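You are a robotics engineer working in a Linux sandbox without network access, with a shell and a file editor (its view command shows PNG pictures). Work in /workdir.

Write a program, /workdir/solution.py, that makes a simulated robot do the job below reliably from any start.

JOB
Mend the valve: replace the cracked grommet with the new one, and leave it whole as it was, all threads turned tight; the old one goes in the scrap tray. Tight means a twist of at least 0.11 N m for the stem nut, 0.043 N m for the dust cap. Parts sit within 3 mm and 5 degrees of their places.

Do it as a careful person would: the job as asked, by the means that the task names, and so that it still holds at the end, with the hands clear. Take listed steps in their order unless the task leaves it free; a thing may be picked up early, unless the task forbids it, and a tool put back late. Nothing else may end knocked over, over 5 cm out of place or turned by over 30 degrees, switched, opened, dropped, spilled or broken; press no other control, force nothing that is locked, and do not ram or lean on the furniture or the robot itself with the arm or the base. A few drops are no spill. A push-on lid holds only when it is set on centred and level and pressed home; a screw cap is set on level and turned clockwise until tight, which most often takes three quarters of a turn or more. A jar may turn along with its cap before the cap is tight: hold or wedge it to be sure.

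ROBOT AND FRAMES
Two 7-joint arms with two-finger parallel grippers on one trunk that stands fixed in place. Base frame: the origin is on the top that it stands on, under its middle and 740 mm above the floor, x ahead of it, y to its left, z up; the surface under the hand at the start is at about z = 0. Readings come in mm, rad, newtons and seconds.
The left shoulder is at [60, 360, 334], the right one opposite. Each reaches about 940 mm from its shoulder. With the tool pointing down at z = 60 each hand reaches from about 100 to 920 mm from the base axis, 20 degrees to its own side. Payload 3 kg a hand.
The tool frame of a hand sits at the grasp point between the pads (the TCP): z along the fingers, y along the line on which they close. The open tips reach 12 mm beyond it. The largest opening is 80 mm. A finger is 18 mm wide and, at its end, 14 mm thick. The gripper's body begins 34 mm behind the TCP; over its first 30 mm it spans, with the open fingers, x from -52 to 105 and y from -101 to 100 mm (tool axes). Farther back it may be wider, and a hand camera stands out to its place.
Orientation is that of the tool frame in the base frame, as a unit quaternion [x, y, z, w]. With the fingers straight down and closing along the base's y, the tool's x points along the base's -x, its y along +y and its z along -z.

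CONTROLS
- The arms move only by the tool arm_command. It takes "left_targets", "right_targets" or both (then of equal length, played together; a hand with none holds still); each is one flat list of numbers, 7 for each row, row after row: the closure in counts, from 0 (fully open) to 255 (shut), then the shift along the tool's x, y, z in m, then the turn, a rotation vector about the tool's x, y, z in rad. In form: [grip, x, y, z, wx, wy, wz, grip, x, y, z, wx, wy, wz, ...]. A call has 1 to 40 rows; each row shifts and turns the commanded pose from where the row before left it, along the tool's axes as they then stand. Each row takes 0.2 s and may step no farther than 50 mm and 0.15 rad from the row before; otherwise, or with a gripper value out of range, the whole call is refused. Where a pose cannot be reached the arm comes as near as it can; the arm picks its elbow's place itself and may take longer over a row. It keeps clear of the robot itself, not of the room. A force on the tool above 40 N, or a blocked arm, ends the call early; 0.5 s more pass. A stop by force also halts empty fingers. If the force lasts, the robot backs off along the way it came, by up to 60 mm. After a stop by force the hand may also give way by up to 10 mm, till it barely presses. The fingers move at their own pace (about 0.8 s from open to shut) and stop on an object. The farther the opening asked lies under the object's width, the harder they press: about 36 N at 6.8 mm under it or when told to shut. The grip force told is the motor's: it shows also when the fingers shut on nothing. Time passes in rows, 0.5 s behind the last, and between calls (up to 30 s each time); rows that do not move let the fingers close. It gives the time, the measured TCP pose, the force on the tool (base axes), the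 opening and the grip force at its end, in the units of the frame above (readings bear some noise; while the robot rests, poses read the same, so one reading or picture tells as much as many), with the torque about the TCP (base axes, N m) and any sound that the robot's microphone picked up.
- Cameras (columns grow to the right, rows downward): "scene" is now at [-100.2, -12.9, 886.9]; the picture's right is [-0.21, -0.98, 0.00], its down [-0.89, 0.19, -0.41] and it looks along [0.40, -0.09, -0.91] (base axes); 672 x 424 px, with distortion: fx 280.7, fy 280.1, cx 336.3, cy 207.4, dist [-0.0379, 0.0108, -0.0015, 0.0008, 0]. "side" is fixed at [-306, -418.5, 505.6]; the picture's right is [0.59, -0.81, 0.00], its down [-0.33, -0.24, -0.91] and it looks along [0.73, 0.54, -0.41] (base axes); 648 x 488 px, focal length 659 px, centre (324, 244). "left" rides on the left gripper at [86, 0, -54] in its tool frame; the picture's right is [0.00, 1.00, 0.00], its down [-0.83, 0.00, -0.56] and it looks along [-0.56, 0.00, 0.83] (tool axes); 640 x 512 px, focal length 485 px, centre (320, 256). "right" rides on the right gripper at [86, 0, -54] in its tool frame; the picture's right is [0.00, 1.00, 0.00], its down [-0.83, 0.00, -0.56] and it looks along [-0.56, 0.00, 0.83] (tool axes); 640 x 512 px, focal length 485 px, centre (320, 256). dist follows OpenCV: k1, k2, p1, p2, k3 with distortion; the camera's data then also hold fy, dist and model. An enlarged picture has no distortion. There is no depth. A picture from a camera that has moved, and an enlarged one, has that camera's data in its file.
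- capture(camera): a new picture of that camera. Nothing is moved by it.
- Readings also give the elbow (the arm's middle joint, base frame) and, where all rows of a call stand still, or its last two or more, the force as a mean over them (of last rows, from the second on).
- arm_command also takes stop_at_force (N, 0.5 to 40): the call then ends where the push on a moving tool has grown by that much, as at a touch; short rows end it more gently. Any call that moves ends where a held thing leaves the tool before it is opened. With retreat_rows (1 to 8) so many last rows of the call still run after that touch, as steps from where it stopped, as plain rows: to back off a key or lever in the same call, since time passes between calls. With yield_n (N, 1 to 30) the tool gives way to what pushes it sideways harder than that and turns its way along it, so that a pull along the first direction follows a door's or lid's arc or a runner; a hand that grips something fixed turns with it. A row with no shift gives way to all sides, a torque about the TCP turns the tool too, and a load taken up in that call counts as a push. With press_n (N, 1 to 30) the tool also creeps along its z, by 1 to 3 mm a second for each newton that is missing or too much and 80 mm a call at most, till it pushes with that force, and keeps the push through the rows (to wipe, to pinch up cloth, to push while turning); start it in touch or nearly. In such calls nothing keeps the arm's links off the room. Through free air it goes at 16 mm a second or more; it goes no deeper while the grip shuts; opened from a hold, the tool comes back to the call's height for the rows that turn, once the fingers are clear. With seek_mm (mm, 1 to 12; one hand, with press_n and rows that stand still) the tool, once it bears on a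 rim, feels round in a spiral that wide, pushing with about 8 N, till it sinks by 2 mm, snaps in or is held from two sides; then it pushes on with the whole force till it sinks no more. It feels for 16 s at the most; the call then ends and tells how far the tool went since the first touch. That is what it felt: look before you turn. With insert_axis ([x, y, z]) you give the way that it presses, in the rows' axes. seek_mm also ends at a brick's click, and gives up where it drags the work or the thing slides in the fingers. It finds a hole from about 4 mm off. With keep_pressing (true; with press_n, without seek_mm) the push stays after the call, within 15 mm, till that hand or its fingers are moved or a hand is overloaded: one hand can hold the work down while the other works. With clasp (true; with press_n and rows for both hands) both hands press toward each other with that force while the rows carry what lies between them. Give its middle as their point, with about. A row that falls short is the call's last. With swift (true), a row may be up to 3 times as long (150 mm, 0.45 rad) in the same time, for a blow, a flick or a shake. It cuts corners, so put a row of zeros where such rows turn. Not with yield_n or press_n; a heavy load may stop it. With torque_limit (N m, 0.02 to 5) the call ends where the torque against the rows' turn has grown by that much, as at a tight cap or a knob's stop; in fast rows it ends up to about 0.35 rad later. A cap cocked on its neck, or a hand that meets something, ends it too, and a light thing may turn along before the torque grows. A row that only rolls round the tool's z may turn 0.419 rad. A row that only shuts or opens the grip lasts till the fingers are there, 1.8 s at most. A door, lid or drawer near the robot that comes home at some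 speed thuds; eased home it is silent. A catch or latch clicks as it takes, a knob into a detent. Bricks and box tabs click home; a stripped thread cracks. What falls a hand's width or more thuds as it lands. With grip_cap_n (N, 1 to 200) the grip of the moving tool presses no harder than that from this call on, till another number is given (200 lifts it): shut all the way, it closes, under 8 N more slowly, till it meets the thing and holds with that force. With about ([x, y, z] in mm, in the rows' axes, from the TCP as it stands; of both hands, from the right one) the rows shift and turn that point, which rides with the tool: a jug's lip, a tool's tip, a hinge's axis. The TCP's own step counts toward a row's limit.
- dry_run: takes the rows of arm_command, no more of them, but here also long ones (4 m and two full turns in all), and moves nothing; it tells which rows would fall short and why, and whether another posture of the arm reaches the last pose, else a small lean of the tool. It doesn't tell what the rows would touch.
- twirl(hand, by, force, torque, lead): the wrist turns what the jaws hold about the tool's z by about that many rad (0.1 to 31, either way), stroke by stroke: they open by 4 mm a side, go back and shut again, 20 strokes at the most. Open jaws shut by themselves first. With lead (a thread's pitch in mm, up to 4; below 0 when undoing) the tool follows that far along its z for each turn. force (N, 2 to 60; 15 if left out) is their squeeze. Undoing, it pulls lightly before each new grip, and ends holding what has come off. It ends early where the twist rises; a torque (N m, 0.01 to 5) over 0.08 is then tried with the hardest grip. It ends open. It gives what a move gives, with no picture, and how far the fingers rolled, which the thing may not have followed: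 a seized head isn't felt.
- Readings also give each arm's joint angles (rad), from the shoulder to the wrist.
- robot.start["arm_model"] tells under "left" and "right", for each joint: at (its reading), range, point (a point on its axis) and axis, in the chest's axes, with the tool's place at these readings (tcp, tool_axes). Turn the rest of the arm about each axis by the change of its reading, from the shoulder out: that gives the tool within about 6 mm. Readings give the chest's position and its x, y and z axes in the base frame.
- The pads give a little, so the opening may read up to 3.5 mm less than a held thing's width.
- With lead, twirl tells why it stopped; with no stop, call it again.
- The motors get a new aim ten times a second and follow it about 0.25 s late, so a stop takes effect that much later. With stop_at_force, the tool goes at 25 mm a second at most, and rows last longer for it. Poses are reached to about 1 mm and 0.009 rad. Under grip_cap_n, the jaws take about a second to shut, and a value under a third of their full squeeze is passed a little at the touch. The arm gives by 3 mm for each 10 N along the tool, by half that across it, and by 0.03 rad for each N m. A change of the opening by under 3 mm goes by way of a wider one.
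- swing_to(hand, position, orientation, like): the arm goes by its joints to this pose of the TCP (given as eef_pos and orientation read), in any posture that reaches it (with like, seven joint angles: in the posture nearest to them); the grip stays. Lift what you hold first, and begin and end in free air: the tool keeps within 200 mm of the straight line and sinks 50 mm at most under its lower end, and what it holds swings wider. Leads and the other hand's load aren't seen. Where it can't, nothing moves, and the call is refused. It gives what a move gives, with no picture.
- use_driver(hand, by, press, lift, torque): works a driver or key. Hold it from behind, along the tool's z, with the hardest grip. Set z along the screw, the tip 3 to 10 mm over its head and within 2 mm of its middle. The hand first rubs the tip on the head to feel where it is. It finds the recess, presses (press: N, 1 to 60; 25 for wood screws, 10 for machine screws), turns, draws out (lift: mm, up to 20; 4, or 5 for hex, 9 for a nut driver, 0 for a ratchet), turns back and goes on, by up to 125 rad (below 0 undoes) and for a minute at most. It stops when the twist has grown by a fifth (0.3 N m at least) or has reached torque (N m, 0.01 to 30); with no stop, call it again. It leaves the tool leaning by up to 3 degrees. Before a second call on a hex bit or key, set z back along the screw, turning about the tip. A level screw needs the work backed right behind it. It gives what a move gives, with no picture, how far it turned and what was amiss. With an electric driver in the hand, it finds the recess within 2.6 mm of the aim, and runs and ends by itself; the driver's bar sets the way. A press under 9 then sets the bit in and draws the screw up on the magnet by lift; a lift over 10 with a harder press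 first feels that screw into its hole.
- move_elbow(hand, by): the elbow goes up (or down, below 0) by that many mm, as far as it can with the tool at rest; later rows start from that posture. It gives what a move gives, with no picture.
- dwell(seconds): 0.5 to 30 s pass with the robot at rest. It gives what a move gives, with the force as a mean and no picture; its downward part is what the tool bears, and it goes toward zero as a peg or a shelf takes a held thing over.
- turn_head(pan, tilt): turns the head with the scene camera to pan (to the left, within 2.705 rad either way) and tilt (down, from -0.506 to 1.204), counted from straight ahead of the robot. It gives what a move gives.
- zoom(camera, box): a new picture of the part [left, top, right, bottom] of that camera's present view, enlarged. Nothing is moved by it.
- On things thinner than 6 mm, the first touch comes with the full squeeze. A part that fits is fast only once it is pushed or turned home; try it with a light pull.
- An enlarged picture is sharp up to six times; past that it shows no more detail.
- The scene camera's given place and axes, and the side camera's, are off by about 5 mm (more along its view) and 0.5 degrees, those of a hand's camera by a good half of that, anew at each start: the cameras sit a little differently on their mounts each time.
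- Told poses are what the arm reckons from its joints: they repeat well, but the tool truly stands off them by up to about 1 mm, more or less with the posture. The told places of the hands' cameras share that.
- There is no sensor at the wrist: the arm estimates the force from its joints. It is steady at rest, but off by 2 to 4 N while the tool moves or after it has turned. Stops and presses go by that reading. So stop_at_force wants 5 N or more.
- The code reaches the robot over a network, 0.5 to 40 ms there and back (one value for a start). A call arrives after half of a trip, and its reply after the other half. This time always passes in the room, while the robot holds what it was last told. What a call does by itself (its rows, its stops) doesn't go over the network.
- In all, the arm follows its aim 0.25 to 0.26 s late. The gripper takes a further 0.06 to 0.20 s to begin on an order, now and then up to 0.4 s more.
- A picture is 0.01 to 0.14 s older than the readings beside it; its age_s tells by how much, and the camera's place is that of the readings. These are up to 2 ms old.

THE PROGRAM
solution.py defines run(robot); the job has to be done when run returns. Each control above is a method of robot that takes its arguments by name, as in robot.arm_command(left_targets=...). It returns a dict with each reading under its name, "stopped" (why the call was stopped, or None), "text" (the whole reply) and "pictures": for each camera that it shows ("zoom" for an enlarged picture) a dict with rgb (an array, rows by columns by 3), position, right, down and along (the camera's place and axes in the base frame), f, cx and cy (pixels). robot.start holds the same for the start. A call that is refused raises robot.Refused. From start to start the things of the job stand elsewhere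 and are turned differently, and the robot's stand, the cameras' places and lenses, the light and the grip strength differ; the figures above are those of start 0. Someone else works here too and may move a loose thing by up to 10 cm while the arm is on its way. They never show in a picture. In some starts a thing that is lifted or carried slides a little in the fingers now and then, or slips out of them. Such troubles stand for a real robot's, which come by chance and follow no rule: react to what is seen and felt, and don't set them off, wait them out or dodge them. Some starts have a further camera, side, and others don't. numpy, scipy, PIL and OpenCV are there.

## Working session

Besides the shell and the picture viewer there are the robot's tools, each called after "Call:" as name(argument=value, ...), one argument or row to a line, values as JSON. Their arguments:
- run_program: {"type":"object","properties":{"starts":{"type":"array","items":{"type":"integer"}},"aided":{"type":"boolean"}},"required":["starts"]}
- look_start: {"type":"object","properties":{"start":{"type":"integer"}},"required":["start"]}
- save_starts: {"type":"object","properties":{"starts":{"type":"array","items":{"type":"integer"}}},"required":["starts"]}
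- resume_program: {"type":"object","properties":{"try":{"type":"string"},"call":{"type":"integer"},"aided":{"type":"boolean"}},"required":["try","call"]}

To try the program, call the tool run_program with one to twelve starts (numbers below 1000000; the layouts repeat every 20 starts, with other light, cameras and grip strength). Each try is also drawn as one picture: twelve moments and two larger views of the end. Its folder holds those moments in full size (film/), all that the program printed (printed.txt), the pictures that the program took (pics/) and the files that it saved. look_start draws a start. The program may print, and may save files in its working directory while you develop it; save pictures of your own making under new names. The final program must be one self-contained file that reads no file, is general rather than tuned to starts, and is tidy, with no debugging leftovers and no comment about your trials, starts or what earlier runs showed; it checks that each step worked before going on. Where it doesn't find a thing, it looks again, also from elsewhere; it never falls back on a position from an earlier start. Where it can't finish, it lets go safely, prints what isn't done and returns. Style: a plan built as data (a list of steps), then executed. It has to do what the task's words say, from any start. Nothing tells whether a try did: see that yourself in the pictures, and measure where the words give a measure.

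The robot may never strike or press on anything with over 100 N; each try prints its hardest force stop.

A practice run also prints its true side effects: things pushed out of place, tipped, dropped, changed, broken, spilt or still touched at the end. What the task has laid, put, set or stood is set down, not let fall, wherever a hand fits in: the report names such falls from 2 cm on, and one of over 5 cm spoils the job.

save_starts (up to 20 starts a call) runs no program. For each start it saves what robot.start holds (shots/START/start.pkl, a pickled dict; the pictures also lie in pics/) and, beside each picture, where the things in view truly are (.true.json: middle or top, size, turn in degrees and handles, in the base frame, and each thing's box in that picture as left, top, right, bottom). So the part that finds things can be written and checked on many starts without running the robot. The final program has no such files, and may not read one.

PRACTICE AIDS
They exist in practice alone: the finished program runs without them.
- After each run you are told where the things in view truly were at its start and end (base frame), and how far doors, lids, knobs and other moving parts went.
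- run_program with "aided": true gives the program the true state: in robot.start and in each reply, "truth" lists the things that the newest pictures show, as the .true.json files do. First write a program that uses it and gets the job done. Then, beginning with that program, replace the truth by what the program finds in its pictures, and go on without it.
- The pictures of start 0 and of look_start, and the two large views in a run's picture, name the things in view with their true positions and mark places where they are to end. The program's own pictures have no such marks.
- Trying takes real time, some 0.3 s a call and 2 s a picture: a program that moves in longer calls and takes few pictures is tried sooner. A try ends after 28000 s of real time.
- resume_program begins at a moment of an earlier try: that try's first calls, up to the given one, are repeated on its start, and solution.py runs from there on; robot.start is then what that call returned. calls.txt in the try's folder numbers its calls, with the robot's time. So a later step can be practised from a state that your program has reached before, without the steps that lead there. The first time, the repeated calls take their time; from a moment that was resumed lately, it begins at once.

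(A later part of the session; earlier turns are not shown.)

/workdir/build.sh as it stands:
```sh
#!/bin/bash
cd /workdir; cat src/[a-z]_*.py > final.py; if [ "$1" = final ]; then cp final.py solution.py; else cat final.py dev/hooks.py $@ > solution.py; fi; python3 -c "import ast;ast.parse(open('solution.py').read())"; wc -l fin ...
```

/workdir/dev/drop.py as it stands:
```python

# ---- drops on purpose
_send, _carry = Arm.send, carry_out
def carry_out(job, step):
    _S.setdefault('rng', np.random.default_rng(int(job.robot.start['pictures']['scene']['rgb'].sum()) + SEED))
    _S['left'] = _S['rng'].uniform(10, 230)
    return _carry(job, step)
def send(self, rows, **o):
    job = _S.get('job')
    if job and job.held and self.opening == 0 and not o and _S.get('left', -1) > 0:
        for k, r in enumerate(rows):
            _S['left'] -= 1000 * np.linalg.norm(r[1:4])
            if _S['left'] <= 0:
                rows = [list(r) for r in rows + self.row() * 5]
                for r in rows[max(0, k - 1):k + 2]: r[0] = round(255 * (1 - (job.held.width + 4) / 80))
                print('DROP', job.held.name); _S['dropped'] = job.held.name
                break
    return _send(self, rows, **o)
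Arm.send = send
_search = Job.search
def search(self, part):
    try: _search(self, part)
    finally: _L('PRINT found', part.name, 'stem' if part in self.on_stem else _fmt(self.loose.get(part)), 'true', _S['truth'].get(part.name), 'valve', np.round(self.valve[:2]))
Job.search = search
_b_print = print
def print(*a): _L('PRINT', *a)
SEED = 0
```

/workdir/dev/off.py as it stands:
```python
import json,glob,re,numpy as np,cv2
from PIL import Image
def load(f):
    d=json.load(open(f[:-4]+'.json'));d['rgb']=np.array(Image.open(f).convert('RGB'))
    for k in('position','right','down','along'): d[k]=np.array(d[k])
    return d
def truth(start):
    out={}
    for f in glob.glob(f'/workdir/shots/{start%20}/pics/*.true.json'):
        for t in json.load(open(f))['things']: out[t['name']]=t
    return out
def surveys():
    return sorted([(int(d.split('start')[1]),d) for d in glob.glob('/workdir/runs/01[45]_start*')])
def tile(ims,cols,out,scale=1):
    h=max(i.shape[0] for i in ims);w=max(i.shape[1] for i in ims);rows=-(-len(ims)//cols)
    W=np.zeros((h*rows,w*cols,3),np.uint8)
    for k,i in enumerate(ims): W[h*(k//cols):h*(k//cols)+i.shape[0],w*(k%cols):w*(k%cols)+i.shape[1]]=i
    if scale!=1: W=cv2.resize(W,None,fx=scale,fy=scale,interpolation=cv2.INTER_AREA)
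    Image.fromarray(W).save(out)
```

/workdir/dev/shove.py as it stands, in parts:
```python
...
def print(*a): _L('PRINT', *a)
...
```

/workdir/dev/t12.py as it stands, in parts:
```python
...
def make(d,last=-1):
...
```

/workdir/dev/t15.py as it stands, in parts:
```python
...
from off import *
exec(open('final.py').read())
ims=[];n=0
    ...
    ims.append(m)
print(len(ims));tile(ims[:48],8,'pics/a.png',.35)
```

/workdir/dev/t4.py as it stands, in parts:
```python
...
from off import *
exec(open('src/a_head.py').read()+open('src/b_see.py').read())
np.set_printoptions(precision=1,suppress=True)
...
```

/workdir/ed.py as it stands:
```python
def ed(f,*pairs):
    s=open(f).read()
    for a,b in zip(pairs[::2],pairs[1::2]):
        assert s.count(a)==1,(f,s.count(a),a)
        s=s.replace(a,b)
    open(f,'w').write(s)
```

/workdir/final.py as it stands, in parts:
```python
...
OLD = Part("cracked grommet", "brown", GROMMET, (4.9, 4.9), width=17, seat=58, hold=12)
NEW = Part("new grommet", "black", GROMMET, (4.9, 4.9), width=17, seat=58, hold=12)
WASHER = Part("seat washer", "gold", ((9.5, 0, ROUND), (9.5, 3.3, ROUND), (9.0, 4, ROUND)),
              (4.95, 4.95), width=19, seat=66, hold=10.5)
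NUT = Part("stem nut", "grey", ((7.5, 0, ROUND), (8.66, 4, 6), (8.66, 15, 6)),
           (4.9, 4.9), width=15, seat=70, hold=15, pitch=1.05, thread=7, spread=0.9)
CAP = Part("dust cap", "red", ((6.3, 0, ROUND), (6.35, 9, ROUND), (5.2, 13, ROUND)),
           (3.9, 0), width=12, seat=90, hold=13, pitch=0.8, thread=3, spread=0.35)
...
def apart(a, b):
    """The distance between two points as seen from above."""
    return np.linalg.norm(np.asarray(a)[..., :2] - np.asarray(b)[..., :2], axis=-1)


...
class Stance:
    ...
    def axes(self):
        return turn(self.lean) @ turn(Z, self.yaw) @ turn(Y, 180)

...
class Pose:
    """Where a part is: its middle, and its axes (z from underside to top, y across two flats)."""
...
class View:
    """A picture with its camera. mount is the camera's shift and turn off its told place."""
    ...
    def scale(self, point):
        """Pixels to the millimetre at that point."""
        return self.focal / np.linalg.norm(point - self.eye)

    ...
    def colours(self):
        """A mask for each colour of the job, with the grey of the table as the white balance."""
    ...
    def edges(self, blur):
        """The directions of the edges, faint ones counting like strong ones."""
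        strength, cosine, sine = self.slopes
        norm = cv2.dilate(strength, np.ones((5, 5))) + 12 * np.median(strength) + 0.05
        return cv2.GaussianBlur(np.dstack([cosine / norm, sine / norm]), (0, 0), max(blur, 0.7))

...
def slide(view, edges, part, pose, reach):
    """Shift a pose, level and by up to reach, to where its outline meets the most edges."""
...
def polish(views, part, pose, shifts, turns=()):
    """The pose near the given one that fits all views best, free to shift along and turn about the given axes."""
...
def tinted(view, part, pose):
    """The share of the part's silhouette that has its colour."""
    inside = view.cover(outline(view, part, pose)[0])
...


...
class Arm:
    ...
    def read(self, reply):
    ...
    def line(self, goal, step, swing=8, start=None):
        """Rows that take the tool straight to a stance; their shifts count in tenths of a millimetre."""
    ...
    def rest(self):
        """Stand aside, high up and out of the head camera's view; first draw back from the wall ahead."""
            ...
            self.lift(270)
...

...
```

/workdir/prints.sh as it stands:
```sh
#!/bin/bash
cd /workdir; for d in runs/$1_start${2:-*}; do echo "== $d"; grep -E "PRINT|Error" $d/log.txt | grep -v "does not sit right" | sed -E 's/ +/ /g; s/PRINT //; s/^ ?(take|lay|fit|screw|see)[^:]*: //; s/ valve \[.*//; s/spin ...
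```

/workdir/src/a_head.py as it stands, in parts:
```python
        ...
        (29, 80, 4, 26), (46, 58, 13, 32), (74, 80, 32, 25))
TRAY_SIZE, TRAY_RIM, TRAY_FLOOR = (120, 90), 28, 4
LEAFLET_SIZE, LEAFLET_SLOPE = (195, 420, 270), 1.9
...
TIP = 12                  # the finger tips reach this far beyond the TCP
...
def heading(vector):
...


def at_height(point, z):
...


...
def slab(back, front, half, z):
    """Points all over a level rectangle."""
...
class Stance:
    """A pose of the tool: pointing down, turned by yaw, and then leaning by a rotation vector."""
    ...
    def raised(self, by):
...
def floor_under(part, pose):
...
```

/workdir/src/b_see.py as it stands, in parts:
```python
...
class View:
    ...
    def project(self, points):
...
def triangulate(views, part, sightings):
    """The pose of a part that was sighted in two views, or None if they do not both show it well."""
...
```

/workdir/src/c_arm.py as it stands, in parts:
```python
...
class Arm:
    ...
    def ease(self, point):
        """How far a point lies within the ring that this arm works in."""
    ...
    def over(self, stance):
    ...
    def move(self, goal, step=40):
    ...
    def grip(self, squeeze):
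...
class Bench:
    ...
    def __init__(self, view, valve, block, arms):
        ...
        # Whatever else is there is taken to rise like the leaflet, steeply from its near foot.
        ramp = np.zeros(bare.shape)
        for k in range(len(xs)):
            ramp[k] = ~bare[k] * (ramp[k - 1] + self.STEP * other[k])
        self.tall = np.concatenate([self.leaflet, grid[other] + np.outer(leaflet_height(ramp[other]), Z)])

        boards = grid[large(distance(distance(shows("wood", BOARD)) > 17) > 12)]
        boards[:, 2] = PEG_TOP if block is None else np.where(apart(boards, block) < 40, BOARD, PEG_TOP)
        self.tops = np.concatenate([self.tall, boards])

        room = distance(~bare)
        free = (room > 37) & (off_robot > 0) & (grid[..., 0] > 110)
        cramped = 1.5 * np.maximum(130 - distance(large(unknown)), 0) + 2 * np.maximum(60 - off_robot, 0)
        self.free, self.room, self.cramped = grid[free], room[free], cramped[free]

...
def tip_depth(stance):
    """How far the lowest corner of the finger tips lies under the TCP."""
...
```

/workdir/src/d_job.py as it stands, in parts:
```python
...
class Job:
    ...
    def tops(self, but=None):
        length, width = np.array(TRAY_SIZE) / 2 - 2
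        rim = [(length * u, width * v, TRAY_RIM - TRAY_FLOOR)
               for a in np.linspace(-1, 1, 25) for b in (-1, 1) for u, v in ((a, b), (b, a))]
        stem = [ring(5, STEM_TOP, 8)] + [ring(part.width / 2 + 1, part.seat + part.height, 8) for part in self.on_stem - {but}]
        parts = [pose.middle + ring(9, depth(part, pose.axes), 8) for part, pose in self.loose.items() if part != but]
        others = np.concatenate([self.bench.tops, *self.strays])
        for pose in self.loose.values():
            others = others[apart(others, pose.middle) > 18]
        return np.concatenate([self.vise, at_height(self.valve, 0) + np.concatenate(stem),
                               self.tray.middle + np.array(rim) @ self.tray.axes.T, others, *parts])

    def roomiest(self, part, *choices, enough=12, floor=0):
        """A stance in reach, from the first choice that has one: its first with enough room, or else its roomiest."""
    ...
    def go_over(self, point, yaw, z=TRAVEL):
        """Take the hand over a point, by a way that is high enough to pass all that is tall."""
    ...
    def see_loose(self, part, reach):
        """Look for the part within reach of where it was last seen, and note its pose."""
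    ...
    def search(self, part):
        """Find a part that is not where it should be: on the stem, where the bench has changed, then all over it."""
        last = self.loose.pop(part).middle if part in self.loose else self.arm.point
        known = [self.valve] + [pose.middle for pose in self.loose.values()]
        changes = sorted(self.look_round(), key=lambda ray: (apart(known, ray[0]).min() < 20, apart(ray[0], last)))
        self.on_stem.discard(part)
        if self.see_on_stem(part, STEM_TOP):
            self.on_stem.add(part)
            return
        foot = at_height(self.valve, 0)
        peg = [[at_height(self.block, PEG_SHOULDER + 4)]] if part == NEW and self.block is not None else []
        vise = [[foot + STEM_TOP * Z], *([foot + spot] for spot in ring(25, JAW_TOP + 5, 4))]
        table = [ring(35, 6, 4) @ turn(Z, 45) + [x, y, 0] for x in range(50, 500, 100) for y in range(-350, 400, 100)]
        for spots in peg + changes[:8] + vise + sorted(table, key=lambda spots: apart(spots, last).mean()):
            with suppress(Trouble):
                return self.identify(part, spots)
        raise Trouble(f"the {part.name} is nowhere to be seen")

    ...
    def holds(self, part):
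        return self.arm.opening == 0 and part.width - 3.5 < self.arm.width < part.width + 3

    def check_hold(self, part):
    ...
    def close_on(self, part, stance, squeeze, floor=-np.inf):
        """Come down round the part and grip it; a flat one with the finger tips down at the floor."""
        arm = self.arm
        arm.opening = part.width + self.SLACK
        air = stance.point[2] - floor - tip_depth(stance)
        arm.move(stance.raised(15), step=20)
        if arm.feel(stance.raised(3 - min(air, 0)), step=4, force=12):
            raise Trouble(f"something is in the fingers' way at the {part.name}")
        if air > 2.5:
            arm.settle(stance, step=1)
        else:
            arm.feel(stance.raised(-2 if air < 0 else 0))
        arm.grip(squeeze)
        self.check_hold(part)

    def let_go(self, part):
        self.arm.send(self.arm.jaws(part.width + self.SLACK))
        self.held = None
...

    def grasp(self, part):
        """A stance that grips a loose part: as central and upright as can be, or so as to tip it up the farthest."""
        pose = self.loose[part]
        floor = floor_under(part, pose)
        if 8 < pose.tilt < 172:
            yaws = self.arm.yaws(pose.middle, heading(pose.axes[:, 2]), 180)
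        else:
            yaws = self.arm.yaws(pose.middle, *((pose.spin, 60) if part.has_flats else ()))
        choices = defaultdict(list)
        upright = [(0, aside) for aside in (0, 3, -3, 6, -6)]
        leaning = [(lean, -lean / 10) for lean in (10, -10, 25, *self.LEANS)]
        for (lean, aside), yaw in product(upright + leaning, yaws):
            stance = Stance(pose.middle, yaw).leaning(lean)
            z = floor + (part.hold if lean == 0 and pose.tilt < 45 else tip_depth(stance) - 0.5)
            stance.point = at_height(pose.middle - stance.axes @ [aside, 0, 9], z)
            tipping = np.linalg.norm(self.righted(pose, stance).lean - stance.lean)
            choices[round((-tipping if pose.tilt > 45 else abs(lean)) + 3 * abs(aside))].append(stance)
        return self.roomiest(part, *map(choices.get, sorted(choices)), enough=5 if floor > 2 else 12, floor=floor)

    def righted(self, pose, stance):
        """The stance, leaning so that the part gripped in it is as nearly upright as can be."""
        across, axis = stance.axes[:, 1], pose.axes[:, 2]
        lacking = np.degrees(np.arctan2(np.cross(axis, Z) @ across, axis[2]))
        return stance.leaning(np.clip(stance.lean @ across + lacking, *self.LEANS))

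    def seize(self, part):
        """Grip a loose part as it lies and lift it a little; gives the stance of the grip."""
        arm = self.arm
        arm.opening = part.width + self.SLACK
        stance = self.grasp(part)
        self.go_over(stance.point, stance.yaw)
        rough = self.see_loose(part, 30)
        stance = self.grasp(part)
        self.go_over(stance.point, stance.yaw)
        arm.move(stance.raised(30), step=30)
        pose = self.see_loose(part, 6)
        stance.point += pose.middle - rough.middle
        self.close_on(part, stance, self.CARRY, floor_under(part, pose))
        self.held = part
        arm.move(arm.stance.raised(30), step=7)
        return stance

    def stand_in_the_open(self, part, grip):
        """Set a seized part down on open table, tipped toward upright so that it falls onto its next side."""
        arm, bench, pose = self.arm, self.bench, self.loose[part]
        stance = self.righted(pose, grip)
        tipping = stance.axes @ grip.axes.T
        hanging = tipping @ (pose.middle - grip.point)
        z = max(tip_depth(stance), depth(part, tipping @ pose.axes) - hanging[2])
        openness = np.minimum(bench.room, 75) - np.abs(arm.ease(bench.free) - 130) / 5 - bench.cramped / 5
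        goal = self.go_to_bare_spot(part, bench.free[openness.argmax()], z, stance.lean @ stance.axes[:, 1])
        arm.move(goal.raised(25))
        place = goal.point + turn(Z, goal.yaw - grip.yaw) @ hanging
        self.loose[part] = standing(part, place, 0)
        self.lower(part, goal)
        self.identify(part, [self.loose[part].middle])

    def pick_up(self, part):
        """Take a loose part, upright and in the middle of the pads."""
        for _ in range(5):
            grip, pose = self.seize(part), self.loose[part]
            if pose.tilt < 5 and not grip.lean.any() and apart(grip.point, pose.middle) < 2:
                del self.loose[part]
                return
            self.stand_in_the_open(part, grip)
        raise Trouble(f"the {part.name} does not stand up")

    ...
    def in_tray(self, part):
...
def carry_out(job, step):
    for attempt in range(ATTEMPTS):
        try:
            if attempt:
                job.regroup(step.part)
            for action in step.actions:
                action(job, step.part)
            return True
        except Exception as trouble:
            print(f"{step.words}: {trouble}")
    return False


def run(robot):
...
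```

```bash
cd /workdir && grep -n "PRINT" runs/033_start29/log.txt | cut -c1-150 | sed -n 4,12p; n=$(grep -n "found stem nut" runs/033_start29/log.txt | head -1 | cut -d: -f1); sed -n "$n,+22p" runs/033_start29/log.txt | cut -c1-220;  n=$(grep -n "found seat washer" runs/033_start39/log.txt | head -1 | cut -d: -f1); sed -n "$n,+18p" runs/033_start39/log.txt | cut -c1-220; grep -n -B14 "STOP.*held thing" runs/033_start36/log.txt | cut -c1-230; grep -B8 "PRINT.*new grommet is not where" runs/033_start34/log.txt | cut -c1-200
```

```text
206:    PRINT DROP stem nut
217:PRINT take the stem nut off: the stem nut does not sit right between the fingers
247:  PRINT found stem nut <[223.33  65.93  45.77] tilt 0.0 spin 6 s 0.58> true (222, 67, 46, 36, 0) valve [200. 100.]
256:PRINT take the stem nut off: there is no room for the hand at the stem nut
285:  PRINT found stem nut <[223.02  66.14  45.77] tilt 0.7 spin 66 s 0.59> true (222, 67, 46, 36, 0) valve [200. 100.]
294:PRINT take the stem nut off: there is no room for the hand at the stem nut
323:  PRINT found stem nut <[222.06  66.05  45.8 ] tilt 0.0 spin 6 s 0.59> true (222, 67, 46, 36, 0) valve [200. 100.]
332:PRINT take the stem nut off: there is no room for the hand at the stem nut
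361:  PRINT found stem nut <[222.43  66.05  45.61] tilt 0.0 spin 6 s 0.58> true (222, 67, 46, 36, 0) valve [200. 100.]
  PRINT found stem nut <[223.33  65.93  45.77] tilt 0.0 spin 6 s 0.58> true (222, 67, 46, 36, 0) valve [200. 100.]
> take stem nut
  > pick_up stem nut
    > seize stem nut
      > grasp stem nut
        !! there is no room for the hand at the stem nut
      !! there is no room for the hand at the stem nut
    !! there is no room for the hand at the stem nut
  !! there is no room for the hand at the stem nut
PRINT take the stem nut off: there is no room for the hand at the stem nut
> regroup stem nut
  > empty_hand
    #241 r t317 n1 [227.6  52.2 128.3] [114.7  -0.1  -0.1] w 25.1 ff 0.0 F [ 0 -2 -1] T -0.07 q3 0.2 q4 2.59   
  > search stem nut
    > look_round
      #242 r t319 n6 [227.2  51.5 270.4] [114.8  -0.1  -0.2] w 25.1 ff 0.0 F [ 1 -1 -2] T -0.22 q3 0.1 q4 2.50   
      #243 r t320 n3 [227.4  52.1 379.4] [114.2  -0.    0.4] w 25.1 ff 0.1 F [ 0 -2 -2] T -0.11 q3 0.1 q4 2.31   
      #244 r t324 n15 [ 431.9 -498.5  380.3] [24.5 -0.5  0.4] w 25.1 ff 0.0 F [-2 -1  0] T -0.13 q3 -0.5 q4 2.44   
    < look_round list
    > see_on_stem stem nut 100
      SWING [ 0.04  0.06 -0.07  0.    0.12 -0.03 -0.11] [ 0.  -0.1 -0.3] None
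      SWING [ 0.06  0.03 -0.09  0.    0.1  -0.01 -0.09] [ 0.   0.2 -0.5] None
      #248 r t331 n17 [199.6 100.1 379.1] [114.5   0.2  -0.1] w 25.1 ff 0.1 F [-1 -2  1] T -0.22 q3 0.6 q4 2.20   
  PRINT found seat washer <[228.45 -83.25   2.  ] tilt 0.0 spin 0 s 0.60> true (228, -83, 2, 141, 0) valve [250. 100.]
> take seat washer
  > pick_up seat washer
    > seize seat washer
      > grasp seat washer
      < grasp [[228.45 -83.25  10.5 ] yaw 99 lean [0. 0. 0.]]
      #342 r t452 n3 [228.4 -83.  128.4] [99.2 -0.   0.3] w 29.0 ff 0.0 F [-1  0  1] T -0.05 q3 0.4 q4 2.96   
      > see_loose seat washer 30
        REC 343 seat washer <[228.05 -83.07   2.  ] tilt 0.0 spin 0 s 0.59> true (228, -83, 2, 141, 0)
      < see_loose <[228.05 -83.07   2.  ] tilt 0.0 spin 0 s 0.59>
      > grasp seat washer
      < grasp [[228.05 -83.07  10.5 ] yaw 99 lean [0. 0. 0.]]
      #345 r t454 n3 [228.3 -82.7  41.3] [99.3  0.  -0.2] w 29.0 ff 0.1 F [-2  0 -1] T 0.08 q3 0.1 q4 2.90   
      > see_loose seat washer 6
        REC 346 seat washer None true (228, -83, 2, 141, 0)
        !! the seat washer is not where it was
      !! the seat washer is not where it was
    !! the seat washer is not where it was
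  !! the seat washer is not where it was
350-        DRY row 3: joint 4 at its end (1 is at the shoulder); short by 6.0 mm and 
351-        DRY row 4: joint 4 at its end (1 is at the shoulder); short by 104.0 mm an
352-        DRY row 4: joint 4 at its end (1 is at the shoulder); short by 71.0 mm and
353-        DRY row 3: joint 4 at its end (1 is at the shoulder); short by 30.0 mm and
354-        DRY row 5: the arm would meet the robot's body; short by 77.0 mm and 0.314
355-        DRY row 7: the arm would meet the robot's body; short by 45.0 mm and 0.419
356-        DRY row 5: the arm would meet the robot's body; short by 68.0 mm and 0.297
357-        DRY row 7: the arm would meet the robot's body; short by 37.0 mm and 0.332
358-        DRY row 4: joint 4 at its end (1 is at the shoulder); short by 71.0 mm and
359-        DRY row 4: joint 4 at its end (1 is at the shoulder); short by 108.0 mm an
360-        #321 l t357 n4 [102.9 -66.5 127.8] [137.1   0.2  -0.2] w 14.7 ff 15.4 F [0 0 1] T -0.07 q3 0.4 q4 2.64   {'stem nut': (103, -67, 122, -73, 170)}
361-        #322 l t360 n19 [324.  292.6 126.9] [-120.9    0.2   -0.1] w 14.7 ff 15.1 F [ 0 -2  0] T -0.13 q3 1.5 q4 2.99   {'stem nut': (325, 293, 119, 29, 170)}
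362-        #323 l t363 n6 [419.4 450.3 127.5] [-75.8  -0.2  -0. ] w 14.7 ff 15.2 F [ 0 -1  0] T -0.02 q3 1.6 q4 2.70   {'stem nut': (419, 451, 120, 74, 170)}
363-      < go_to_bare_spot [[420.   450.    15.21] yaw -76 lean [41. 10.  0.]]
364:      #325 l t365 n6 [419.7 449.8  39. ] [-75.8  42.1   0.1] w 0.0 ff 10.2 F [ 0 -3  2] T 0.12 q3 2.0 q4 2.57 STOP stopped in row 6 (left hand): the held thing left the tool; the commanded pose is now the measured one ['heard:
      < grasp [[125.81  45.78  28.  ] yaw 45 lean [0. 0. 0.]]
      #563 r t689 n3 [126.6  45.7  58.3] [44.6  0.1  0. ] w 27.4 ff 0.0 F [0 0 0] T -0.11 q3 0.0 q4 2.67   
      > see_loose new grommet 6
        REC 564 new grommet None true (127, 46, 20, -67, 0)
        !! the new grommet is not where it was
      !! the new grommet is not where it was
    !! the new grommet is not where it was
  !! the new grommet is not where it was
PRINT fit the new grommet: the new grommet is not where it was
```

```bash
cd /workdir && cat > dev/t16.py <<'E'
import sys,pickle,time;sys.path.insert(0,'dev')
from off import *
exec(open('final.py').read())
ims=[]
P={p.name:p for p in (OLD,NEW,WASHER,NUT,CAP)}
for a in sys.argv[1:]:
    d,call=a.split(',')
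    recs=[l.split()[1] for l in open(d+'/log.txt') if l.strip().startswith('REC')]
    e=pickle.load(open(f'{d}/fit_{recs.index(call)+1:03d}.pkl','rb'))
    v=View(dict(e['picture'],rgb=cv2.imdecode(e['jpg'],1)),e['mount']);part=P[e['part']]
    g=Pose(np.array(e['truth'][:3],float),np.eye(3));g=slide(v,v.edges(.35*v.scale(g.middle)),part,g,6)
    print(a,g.middle,g.score,polish([v],part,g,(X,Y)).score,tinted(v,part,g))
    m=v.rgb.copy();ims+=[m,np.dstack([v.colours[part.colour]*255]*3)]
tile(ims,4,'pics/a.png',.7)
E
python3 dev/t16.py runs/033_start39,346 runs/033_start34,564; grep -h "thing left" runs/*/log.txt | grep STOP | wc -l; grep -l "STOP.*thing left" runs/*/log.txt
```

```text
runs/033_start39,346 [228.20842492 -82.80302859   2.        ] 0.13137610256671906 0.23957968574449967 0.9872674933569531
runs/033_start34,564 [125.73915078  45.41675743  20.        ] 0.10981323570013046 0.20788385428564135 0.8978975556948322
6
runs/030_start27/log.txt
runs/031_start54/log.txt
runs/032_start46/log.txt
runs/032_start54/log.txt
runs/033_start36/log.txt
```

View /workdir/pics/a.png

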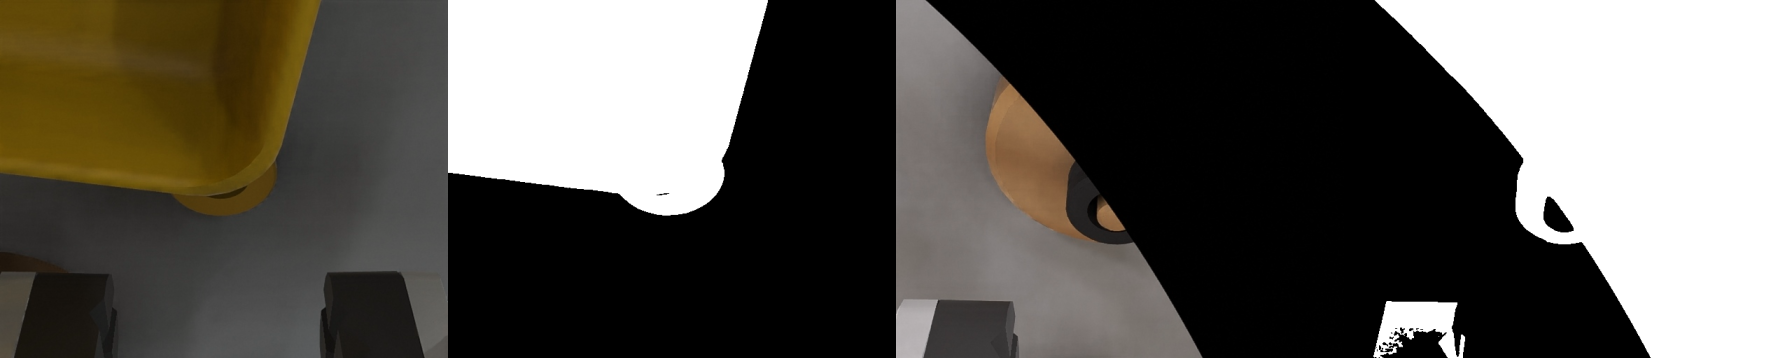

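```bash
cd /workdir && cat > dev/t17.py <<'E'
import sys;sys.path.insert(0,'dev')
from t12 import *
ims=[]
box=np.array([(x,y,z) for x in (-40,60) for y in (-30,30) for z in (100,125)],float)
for f in ('start0/pics/000_side.png','runs/031_start42/pics/013_zoom.png'):
    v=View(load(f));m=v.rgb.copy()
    for a in box:
        for b in box:
            if (a!=b).sum()==1: cv2.line(m,*[tuple(int(x) for x in v.project(p)) for p in (a,b)],(255,0,0))
    ims.append(m)
tile(ims,2,'pics/a.png')
E
python3 dev/t17.py
cat > dev/t18.py <<'E'
import sys,pickle;sys.path.insert(0,'dev')
from t12 import *
P={p.name:p for p in (OLD,NEW,WASHER,NUT,CAP)}
def case(d,name):
    j,v=make(d);log=open(d+'/log.txt').read();part=P[name];j.on_stem=set()
    for n,p in P.items():
        t=eval(re.findall(r"'%s': (\([^)]*\))"%n,log)[-1])
        if apart(t[:3],j.valve)<4: j.on_stem.add(p)
        else: j.loose[p]=Pose(np.array(t[:3],float),np.eye(3))
    V=[];S=[]
    recs=[l for l in log.split('\n') if l.strip().startswith('REC')]
    for k in [k for k,l in enumerate(recs) if name in l and 'None true' not in l][-2:]:
        e=pickle.load(open(f'{d}/fit_{k+1:03d}.pkl','rb'));V.append(View(dict(e['picture'],rgb=cv2.imdecode(e['jpg'],1)),e['mount']));S.append(j.loose[part])
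    j.loose[part]=triangulate(V,part,S) or j.loose[part]
    return j,part,V
if __name__=='__main__':
  ims=[]
  for d,name in (('23','seat washer'),('24','cracked grommet'),('25','new grommet'),('28','dust cap'),('29','stem nut'),('34','new grommet')):
    j,part,V=case('runs/033_start'+d,name);ims.append(V[0].rgb);p=j.loose[part]
    try: g=j.grasp(part);print(d,p.middle,round(p.tilt),'->',g.point,round(g.yaw),round(g.lean@g.axes[:,1]))
    except Trouble as t: print(d,p.middle,round(p.tilt),t)
  tile(ims,3,'pics/b.png',.7)
E
python3 dev/t18.py
```

```text
23 [153. 220.  10.] 90 -> [156. 220.  14.] 5 42
24 [335.  -6.   7.] 0 there is no room for the hand at the cracked grommet
25 [181. -59.   8.] 90 there is no room for the hand at the new grommet
28 [261. 181.  18.] 0 -> [260. 181.  25.] -15 -20
29 [221.  66.  45.] 0 there is no room for the hand at the stem nut
34 [189. 110.   8.] 90 there is no room for the hand at the new grommet
```

View /workdir/pics/a.png

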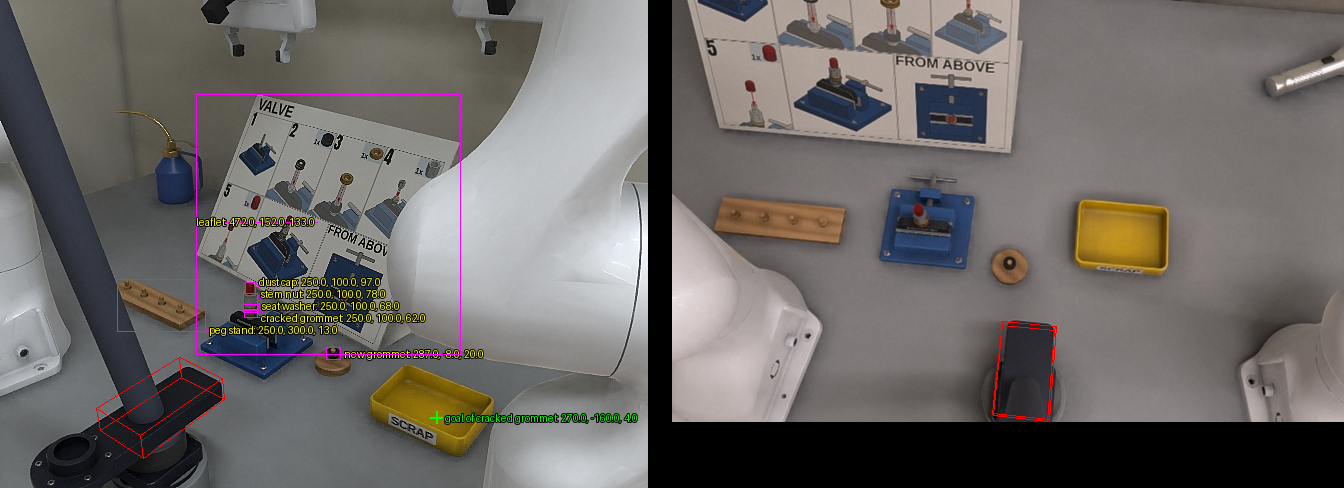

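View /workdir/pics/b.png

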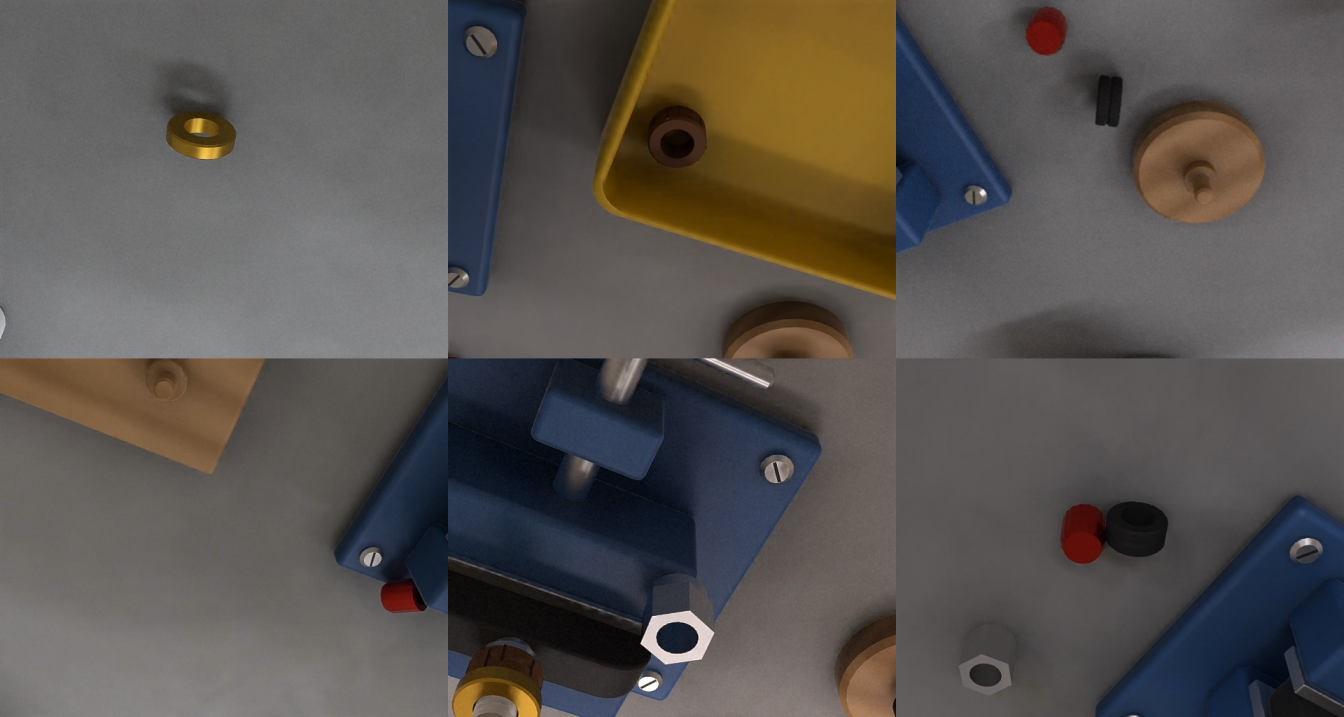

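```bash
cd /workdir && python3 - <<'E'
from ed import ed
s=open('src/d_job.py').read()
a=s.index('    def grasp(self, part):');b=s.index('    def righted')
s=s[:a]+'''    def grasp(self, part):
        """A stance that grips a loose part: as central and upright as can be, or so as to tip it up the farthest.

        Where there is no room for that, any grip on its upper half will do to fetch it out.
        """
        def stance_at(yaw, lean, aside, z=None):
            stance = Stance(pose.middle, yaw).leaning(lean)
            z = z or floor + (part.hold if lean == 0 and pose.tilt < 45 else tip_depth(stance) - 0.5)
            return replace(stance, point=at_height(pose.middle - stance.axes @ [aside, 0, 9], z))

        arm, pose = self.arm, self.loose[part]
        floor = floor_under(part, pose)
        if 8 < pose.tilt < 172:
            yaws = arm.yaws(pose.middle, heading(pose.axes[:, 2]), 180)
        else:
            yaws = arm.yaws(pose.middle, *((pose.spin, 60) if part.has_flats else ()))
        upright = [(0, aside) for aside in (0, 3, -3, 6, -6)]
        leaning = [(lean, -lean / 10) for lean in (10, -10, 25, *self.LEANS)]
        proper = defaultdict(list)
        for (lean, aside), yaw in product(upright + leaning, yaws):
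            stance = stance_at(yaw, lean, aside)
            tipping = np.linalg.norm(self.righted(pose, stance).lean - stance.lean)
            proper[round((-tipping if pose.tilt > 45 else abs(lean)) + 3 * abs(aside))].append(stance)
        rough = [[stance_at(yaw, lean, aside, pose.middle[2] + TIP - 2) for yaw in arm.yaws(pose.middle)]
                 for lean, aside in upright]
        return self.roomiest(part, *map(proper.get, sorted(proper)), *rough, enough=5 if floor > 2 else 12, floor=floor)

'''+s[b:]
open('src/d_job.py','w').write(s)
ed('src/d_job.py','''        rough = self.see_loose(part, 30)
        stance = self.grasp(part)
        self.go_over(stance.point, stance.yaw)
        arm.move(stance.raised(30), step=30)
        pose = self.see_loose(part, 6)
        stance.point += pose.middle - rough.middle
''','''        first = self.see_loose(part, 30)
        stance = self.grasp(part)
        self.go_over(stance.point, stance.yaw)
        arm.move(stance.raised(30), step=30)
        try:
            pose = self.see_loose(part, 6)
        except Trouble:
            # From so low down, something beside the part can hide it.
            arm.move(arm.over(stance))
            pose = self.see_loose(part, 6)
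            arm.move(stance.raised(30), step=30)
        stance.point += pose.middle - first.middle
''',
'''        return self.arm.opening == 0 and part.width - 3.5 < self.arm.width < part.width + 3
''','''        spans = [part.width] if part in self.on_stem else [part.width, part.height]
        return self.arm.opening == 0 and max(min(spans) - 3.5, 1) < self.arm.width < max(spans) + 3
''',
'''            if pose.tilt < 5 and not grip.lean.any() and apart(grip.point, pose.middle) < 2:
''','''            proper = at_height(pose.middle, floor_under(part, pose) + part.hold)
            if pose.tilt < 5 and not grip.lean.any() and np.linalg.norm(grip.point - proper) < 1:
''',
'''        openness = np.minimum(bench.room, 75) - np.abs(arm.ease(bench.free) - 130) / 5 - bench.cramped / 5
''','''        drawbacks = np.abs(arm.ease(bench.free) - 130) + bench.cramped + apart(bench.free, pose.middle) / 2
        openness = np.minimum(bench.room, 75) - drawbacks / 5
''',
'''self.tray.middle + np.array(rim) @ self.tray.axes.T, others, *parts])''','''self.tray.middle + np.array(rim) @ self.tray.axes.T, others, *parts])''')
ed('src/c_arm.py','self.tops = np.concatenate([self.tall, boards])','self.tops = np.concatenate([self.tall, boards, slab(*BRACKET)])')
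ed('src/a_head.py','TRAY_SIZE, TRAY_RIM','BRACKET = (-40, 62, 30, 115)   # the same for the foot of the head\'s mast, round the base\'s origin\nTRAY_SIZE, TRAY_RIM')
E
./build.sh; python3 dev/t18.py
```

```text
1357 final.py
23 [153. 220.  10.] 90 -> [156. 220.  14.] 5 42
24 [335.  -6.   7.] 0 there is no room for the hand at the cracked grommet
25 [181. -59.   8.] 90 -> [181. -59.  18.] -150 0
28 [261. 181.  18.] 0 -> [260. 181.  25.] -15 -20
29 [221.  66.  45.] 0 -> [224.  65.  55.] -15 0
34 [189. 110.   8.] 90 -> [189. 110.  18.] 135 0
```

```bash
cd /workdir && python3 - <<'E'
from ed import ed
ed('src/d_job.py','''        self.check_hold(part)
        self.held = None
        self.on_stem.add(part)
''','''        self.on_stem.add(part)
        self.held = None
        self.check_hold(part)
''','''            print(f"{step.words}: {trouble}")
    return False
''','''            print(f"{step.words}: {trouble}")
    # A cracked grommet that lies in a corner of the tray, out of the fingers' reach, does not hold up the rest.
    return step.part == OLD and job.in_tray(OLD)
''')
E
./build.sh dev/drop.py
```

```text
1358 final.py
```

Call:
run_program(
  starts=[23,25,28,29,30,34,36,39],
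  aided=true,
)

```text
start 23: the program ran to its end; ended at 2635 s after 2227 calls; force stops 0; side effects: none; picture: runs/034_start23/film.png
truly, at the start (base frame, mm): new grommet middle [223.0, -24.0, 20.0], turned -72.0 degrees; seat washer middle [300.0, 100.0, 68.0], turned -90.0 degrees; stem nut middle [300.0, 100.0, 78.0], turned -90.0 degrees; dust cap middle [300.0, 100.0, 97.0], turned -90.0 degrees; cracked grommet middle [300.0, 100.0, 62.0], turned -90.0 degrees; scrap top [342.0, -33.0, 4.0], turned -91.0 degrees; leaflet middle [554.0, 61.0, 133.0], turned -100.0 degrees; torch middle [610.0, -440.0, 22.0], turned -65.0 degrees; peg stand middle [300.0, 300.0, 13.0], turned -90.0 degrees; scrap tray middle [342.0, -33.0, 14.0], turned -91.0 degrees
truly, at the end (base frame, mm): new grommet middle [300.0, 100.0, 62.0], turned 89.0 degrees; seat washer middle [300.0, 100.0, 68.0], turned 97.0 degrees; stem nut middle [300.0, 100.0, 78.0], turned -168.0 degrees; dust cap middle [300.0, 100.0, 97.0], turned -177.0 degrees; cracked grommet middle [345.0, -32.0, 8.0], turned -45.0 degrees; scrap top [342.0, -33.0, 4.0], turned -91.0 degrees; torch middle [610.0, -440.0, 22.0], turned -65.0 degrees; oil can middle [630.0, 650.0, 93.0], turned -70.0 degrees; peg stand middle [300.0, 300.0, 13.0], turned -90.0 degrees

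start 25: the program ran to its end; ended at 1760 s after 1336 calls; force stops 0; side effects: none; picture: runs/034_start25/film.png
truly, at the start (base frame, mm): new grommet middle [144.0, -78.0, 20.0], turned -74.0 degrees; seat washer middle [200.0, 50.0, 68.0], turned -90.0 degrees; stem nut middle [200.0, 50.0, 78.0], turned -90.0 degrees; dust cap middle [200.0, 50.0, 97.0], turned -90.0 degrees; cracked grommet middle [200.0, 50.0, 62.0], turned -90.0 degrees; scrap top [220.0, -210.0, 4.0], turned -90.0 degrees; leaflet middle [406.0, 152.0, 133.0], turned -73.0 degrees; torch middle [510.0, -490.0, 22.0], turned -65.0 degrees
truly, at the end (base frame, mm): new grommet middle [200.0, 50.0, 62.0], turned -121.0 degrees; seat washer middle [200.0, 50.0, 68.0], turned 26.0 degrees; stem nut middle [200.0, 50.0, 78.0], turned 158.0 degrees; dust cap middle [200.0, 50.0, 97.0], turned 123.0 degrees; cracked grommet middle [221.0, -211.0, 8.0], turned 83.0 degrees; scrap top [220.0, -210.0, 4.0], turned -90.0 degrees; oil can middle [530.0, 600.0, 93.0], turned -70.0 degrees; torch middle [510.0, -490.0, 22.0], turned -65.0 degrees

start 28: the program ran to its end; ended at 371 s after 1634 calls; force stops 0; side effects: none; picture: runs/034_start28/film.png
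truly, at the start (base frame, mm): new grommet middle [224.0, -5.0, 20.0], turned -105.0 degrees; seat washer middle [300.0, 150.0, 68.0], turned -90.0 degrees; stem nut middle [300.0, 150.0, 78.0], turned -90.0 degrees; dust cap middle [300.0, 150.0, 97.0], turned -90.0 degrees; cracked grommet middle [300.0, 150.0, 62.0], turned -90.0 degrees; scrap top [320.0, -110.0, 4.0], turned -90.0 degrees; leaflet middle [532.0, 60.0, 133.0], turned -106.0 degrees; peg stand middle [300.0, 350.0, 13.0], turned -90.0 degrees; torch middle [610.0, -390.0, 22.0], turned -65.0 degrees; scrap tray middle [320.0, -110.0, 14.0], turned -90.0 degrees
truly, at the end (base frame, mm): new grommet middle [224.0, -5.0, 20.0], turned -105.0 degrees; seat washer middle [300.0, 150.0, 68.0], turned -90.0 degrees; stem nut middle [300.0, 150.0, 78.0], turned -90.0 degrees; dust cap middle [107.0, 244.0, 7.0], turned 32.0 degrees; cracked grommet middle [300.0, 150.0, 62.0], turned -90.0 degrees; scrap top [320.0, -110.0, 4.0], turned -90.0 degrees; torch middle [610.0, -390.0, 22.0], turned -65.0 degrees; peg stand middle [300.0, 350.0, 13.0], turned -90.0 degrees; oil can middle [630.0, 700.0, 93.0], turned -70.0 degrees

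start 29: the program ran to its end; ended at 635 s after 370 calls; force stops 0; side effects: none; picture: runs/034_start29/film.png
truly, at the start (base frame, mm): new grommet middle [200.0, -28.0, 20.0], turned -88.0 degrees; seat washer middle [200.0, 100.0, 68.0], turned -90.0 degrees; stem nut middle [200.0, 100.0, 78.0], turned -90.0 degrees; dust cap middle [200.0, 100.0, 97.0], turned -90.0 degrees; cracked grommet middle [200.0, 100.0, 62.0], turned -90.0 degrees; scrap top [220.0, -160.0, 4.0], turned -90.0 degrees; leaflet middle [397.0, 226.0, 133.0], turned -85.0 degrees; torch middle [510.0, -440.0, 22.0], turned -65.0 degrees
truly, at the end (base frame, mm): new grommet middle [200.0, -28.0, 20.0], turned -88.0 degrees; seat washer middle [200.0, 100.0, 68.0], turned -90.0 degrees; stem nut middle [299.0, 103.0, 8.0], turned 60.0 degrees; dust cap middle [141.0, 5.0, 7.0], turned 91.0 degrees; cracked grommet middle [200.0, 100.0, 62.0], turned -90.0 degrees; scrap top [220.0, -160.0, 4.0], turned -90.0 degrees; oil can middle [530.0, 650.0, 93.0], turned -70.0 degrees; torch middle [510.0, -440.0, 22.0], turned -65.0 degrees; leaflet middle [397.0, 226.0, 133.0], turned -85.0 degrees

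start 30: the program ran to its end; ended at 672 s after 658 calls; force stops 2, the hardest at 40 N; side effects: vr worn was dropped, not set down; picture: runs/034_start30/film.png
truly, at the start (base frame, mm): new grommet middle [130.0, -109.0, 20.0], turned -87.0 degrees; seat washer middle [200.0, 50.0, 68.0], turned -90.0 degrees; stem nut middle [200.0, 50.0, 78.0], turned -90.0 degrees; dust cap middle [200.0, 50.0, 97.0], turned -90.0 degrees; cracked grommet middle [200.0, 50.0, 62.0], turned -90.0 degrees; scrap top [220.0, -210.0, 4.0], turned -90.0 degrees; leaflet middle [473.0, 88.0, 133.0], turned -97.0 degrees; torch middle [510.0, -490.0, 22.0], turned -65.0 degrees
truly, at the end (base frame, mm): new grommet middle [130.0, -109.0, 20.0], turned -87.0 degrees; seat washer middle [255.0, -55.0, 2.0], turned -61.0 degrees; stem nut middle [180.0, -54.0, 8.0], turned 30.0 degrees; dust cap middle [220.0, -100.0, 7.0], turned 58.0 degrees; cracked grommet middle [209.0, -23.0, 4.0], turned -91.0 degrees; scrap top [220.0, -210.0, 4.0], turned -90.0 degrees; oil can middle [530.0, 600.0, 93.0], turned -70.0 degrees; torch middle [510.0, -490.0, 22.0], turned -65.0 degrees

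start 34: the program ran to its end; ended at 2392 s after 2418 calls; force stops 0; side effects: none; picture: runs/034_start34/film.png
truly, at the start (base frame, mm): new grommet middle [127.0, 46.0, 20.0], turned -67.0 degrees; seat washer middle [200.0, 200.0, 68.0], turned -90.0 degrees; stem nut middle [200.0, 200.0, 78.0], turned -90.0 degrees; dust cap middle [200.0, 200.0, 97.0], turned -90.0 degrees; cracked grommet middle [200.0, 200.0, 62.0], turned -90.0 degrees; scrap top [220.0, -60.0, 4.0], turned -90.0 degrees; leaflet middle [440.0, 269.0, 133.0], turned -81.0 degrees; oil can middle [530.0, 750.0, 93.0], turned -70.0 degrees; scrap tray middle [220.0, -60.0, 14.0], turned -90.0 degrees; peg stand middle [200.0, 400.0, 13.0], turned -90.0 degrees
truly, at the end (base frame, mm): new grommet middle [127.0, 46.0, 20.0], turned -67.0 degrees; seat washer middle [200.0, 200.0, 68.0], turned -90.0 degrees; stem nut middle [342.0, 217.0, 8.0], turned -173.0 degrees; dust cap middle [201.0, 99.0, 7.0], turned -169.0 degrees; cracked grommet middle [200.0, 200.0, 62.0], turned -90.0 degrees; scrap top [220.0, -60.0, 4.0], turned -90.0 degrees; leaflet middle [440.0, 269.0, 133.0], turned -81.0 degrees; torch middle [510.0, -340.0, 22.0], turned -65.0 degrees; oil can middle [530.0, 750.0, 93.0], turned -70.0 degrees; peg stand middle [200.0, 400.0, 13.0], turned -90.0 degrees

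start 36: the program ran to its end; ended at 4559 s after 7101 calls; force stops 0; side effects: none; picture: runs/034_start36/film.png
truly, at the start (base frame, mm): new grommet middle [190.0, -141.0, 20.0], turned -80.0 degrees; seat washer middle [250.0, 0.0, 68.0], turned -90.0 degrees; stem nut middle [250.0, 0.0, 78.0], turned -90.0 degrees; dust cap middle [250.0, 0.0, 97.0], turned -90.0 degrees; cracked grommet middle [250.0, 0.0, 62.0], turned -90.0 degrees; scrap top [270.0, -260.0, 4.0], turned -90.0 degrees; leaflet middle [538.0, -25.0, 133.0], turned -97.0 degrees; torch middle [560.0, -540.0, 22.0], turned -65.0 degrees; scrap tray middle [270.0, -260.0, 14.0], turned -90.0 degrees
truly, at the end (base frame, mm): new grommet middle [190.0, -141.0, 20.0], turned -80.0 degrees; seat washer middle [250.0, 0.0, 68.0], turned -90.0 degrees; stem nut middle [257.0, -88.0, 8.0], turned 81.0 degrees; dust cap middle [161.0, 46.0, 7.0], turned 160.0 degrees; cracked grommet middle [250.0, 0.0, 62.0], turned -90.0 degrees; scrap top [270.0, -261.0, 4.0], turned -89.0 degrees; oil can middle [580.0, 551.0, 93.0], turned -70.0 degrees; torch middle [560.0, -540.0, 22.0], turned -65.0 degrees

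start 39: the program ran to its end; ended at 1475 s after 1082 calls; force stops 1, the hardest at 40 N; side effects: none; picture: runs/034_start39/film.png
truly, at the start (base frame, mm): new grommet middle [266.0, -29.0, 20.0], turned -82.0 degrees; seat washer middle [250.0, 100.0, 68.0], turned -90.0 degrees; stem nut middle [250.0, 100.0, 78.0], turned -90.0 degrees; dust cap middle [250.0, 100.0, 97.0], turned -90.0 degrees; cracked grommet middle [250.0, 100.0, 62.0], turned -90.0 degrees; scrap top [270.0, -160.0, 4.0], turned -90.0 degrees; leaflet middle [452.0, 28.0, 133.0], turned -87.0 degrees; peg stand middle [250.0, 300.0, 13.0], turned -90.0 degrees; scrap tray middle [270.0, -160.0, 14.0], turned -90.0 degrees; oil can middle [580.0, 650.0, 93.0], turned -70.0 degrees; round peg block middle [266.0, -29.0, 13.0], turned -82.0 degrees
truly, at the end (base frame, mm): new grommet middle [250.0, 100.0, 62.0], turned -85.0 degrees; seat washer middle [250.0, 100.0, 68.0], turned -32.0 degrees; stem nut middle [250.0, 100.0, 78.0], turned 23.0 degrees; dust cap middle [250.0, 100.0, 97.0], turned -13.0 degrees; cracked grommet middle [291.0, -160.0, 8.0], turned -106.0 degrees; scrap top [270.0, -160.0, 4.0], turned -90.0 degrees; oil can middle [580.0, 650.0, 93.0], turned -70.0 degrees; torch middle [560.0, -440.0, 22.0], turned -65.0 degrees
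```

```bash
cd /workdir; for s in 28 29 30 34 36; do ./prints.sh 034 $s | sed -E 's/<.*> //' | awk '!(seen[$0]++>1)'; done; grep -h "hardest" runs/034_start3[09]/log.txt | grep STOP | cut -c1-230 | head -5
```

```text
== runs/034_start28
 DROP dust cap
 found dust cap true (107, 244, 7, 32, 180)
there is no room for the hand at the dust cap
 found dust cap true (107, 244, 7, 32, 180)
there is no room for the hand at the dust cap
Not done: take the dust cap off; take the stem nut off; take the seat washer off; lay the cracked grommet in t
== runs/034_start29
 DROP dust cap
the dust cap is not between the fingers
 found dust cap true (265, 1, 7, 61, 0)
 DROP stem nut
 found stem nut true (299, 103, 8, 60, 90)
there is no room for the hand at the stem nut
 found stem nut true (299, 103, 8, 60, 90)
there is no room for the hand at the stem nut
Not done: take the stem nut off; take the seat washer off; lay the cracked grommet in the scrap tray; fit the 
== runs/034_start30
 DROP dust cap
stopped in row 5 (left hand): the force on the tool passed its limit at 40 N (the readings are from after the 
 found dust cap true (202, -48, 7, 58, 0)
 DROP stem nut
 found stem nut true (261, -56, 8, 90, 0)
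 DROP seat washer
 found seat washer true (294, 137, 2, -120, 0)
 DROP cracked grommet
 found cracked grommet true (209, -23, 4, -91, 0)
there is no room for the hand at the cracked grommet
 found cracked grommet true (209, -23, 4, -91, 0)
there is no room for the hand at the cracked grommet
Not done: lay the cracked grommet in the scrap tray; fit the new grommet; fit the seat washer; screw the stem 
== runs/034_start34
 DROP dust cap
 found dust cap stem true (200, 200, 99, -81, 0)
 DROP stem nut
 found stem nut true (342, 217, 8, -173, 90)
there is no room for the hand at the stem nut
 found stem nut None true (342, 217, 8, -173, 90)
the stem nut is nowhere to be seen
 found stem nut None true (342, 217, 8, -173, 90)
the stem nut is nowhere to be seen
 found stem nut true (342, 217, 8, -173, 90)
there is no room for the hand at the stem nut
Not done: take the stem nut off; take the seat washer off; lay the cracked grommet in the scrap tray; fit the 
== runs/034_start36
 DROP dust cap
 found dust cap true (160, -48, 7, 98, 0)
the dust cap is not where it was
 found dust cap true (104, -72, 7, 106, 0)
 DROP stem nut
 found stem nut None true (257, -88, 8, 81, 90)
the stem nut is nowhere to be seen
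 found stem nut None true (257, -88, 8, 81, 90)
the stem nut is nowhere to be seen
 found stem nut true (257, -88, 8, 81, 90)
the stem nut is not between the fingers
Not done: take the stem nut off; take the seat washer off; lay the cracked grommet in the scrap tray; fit the 
```

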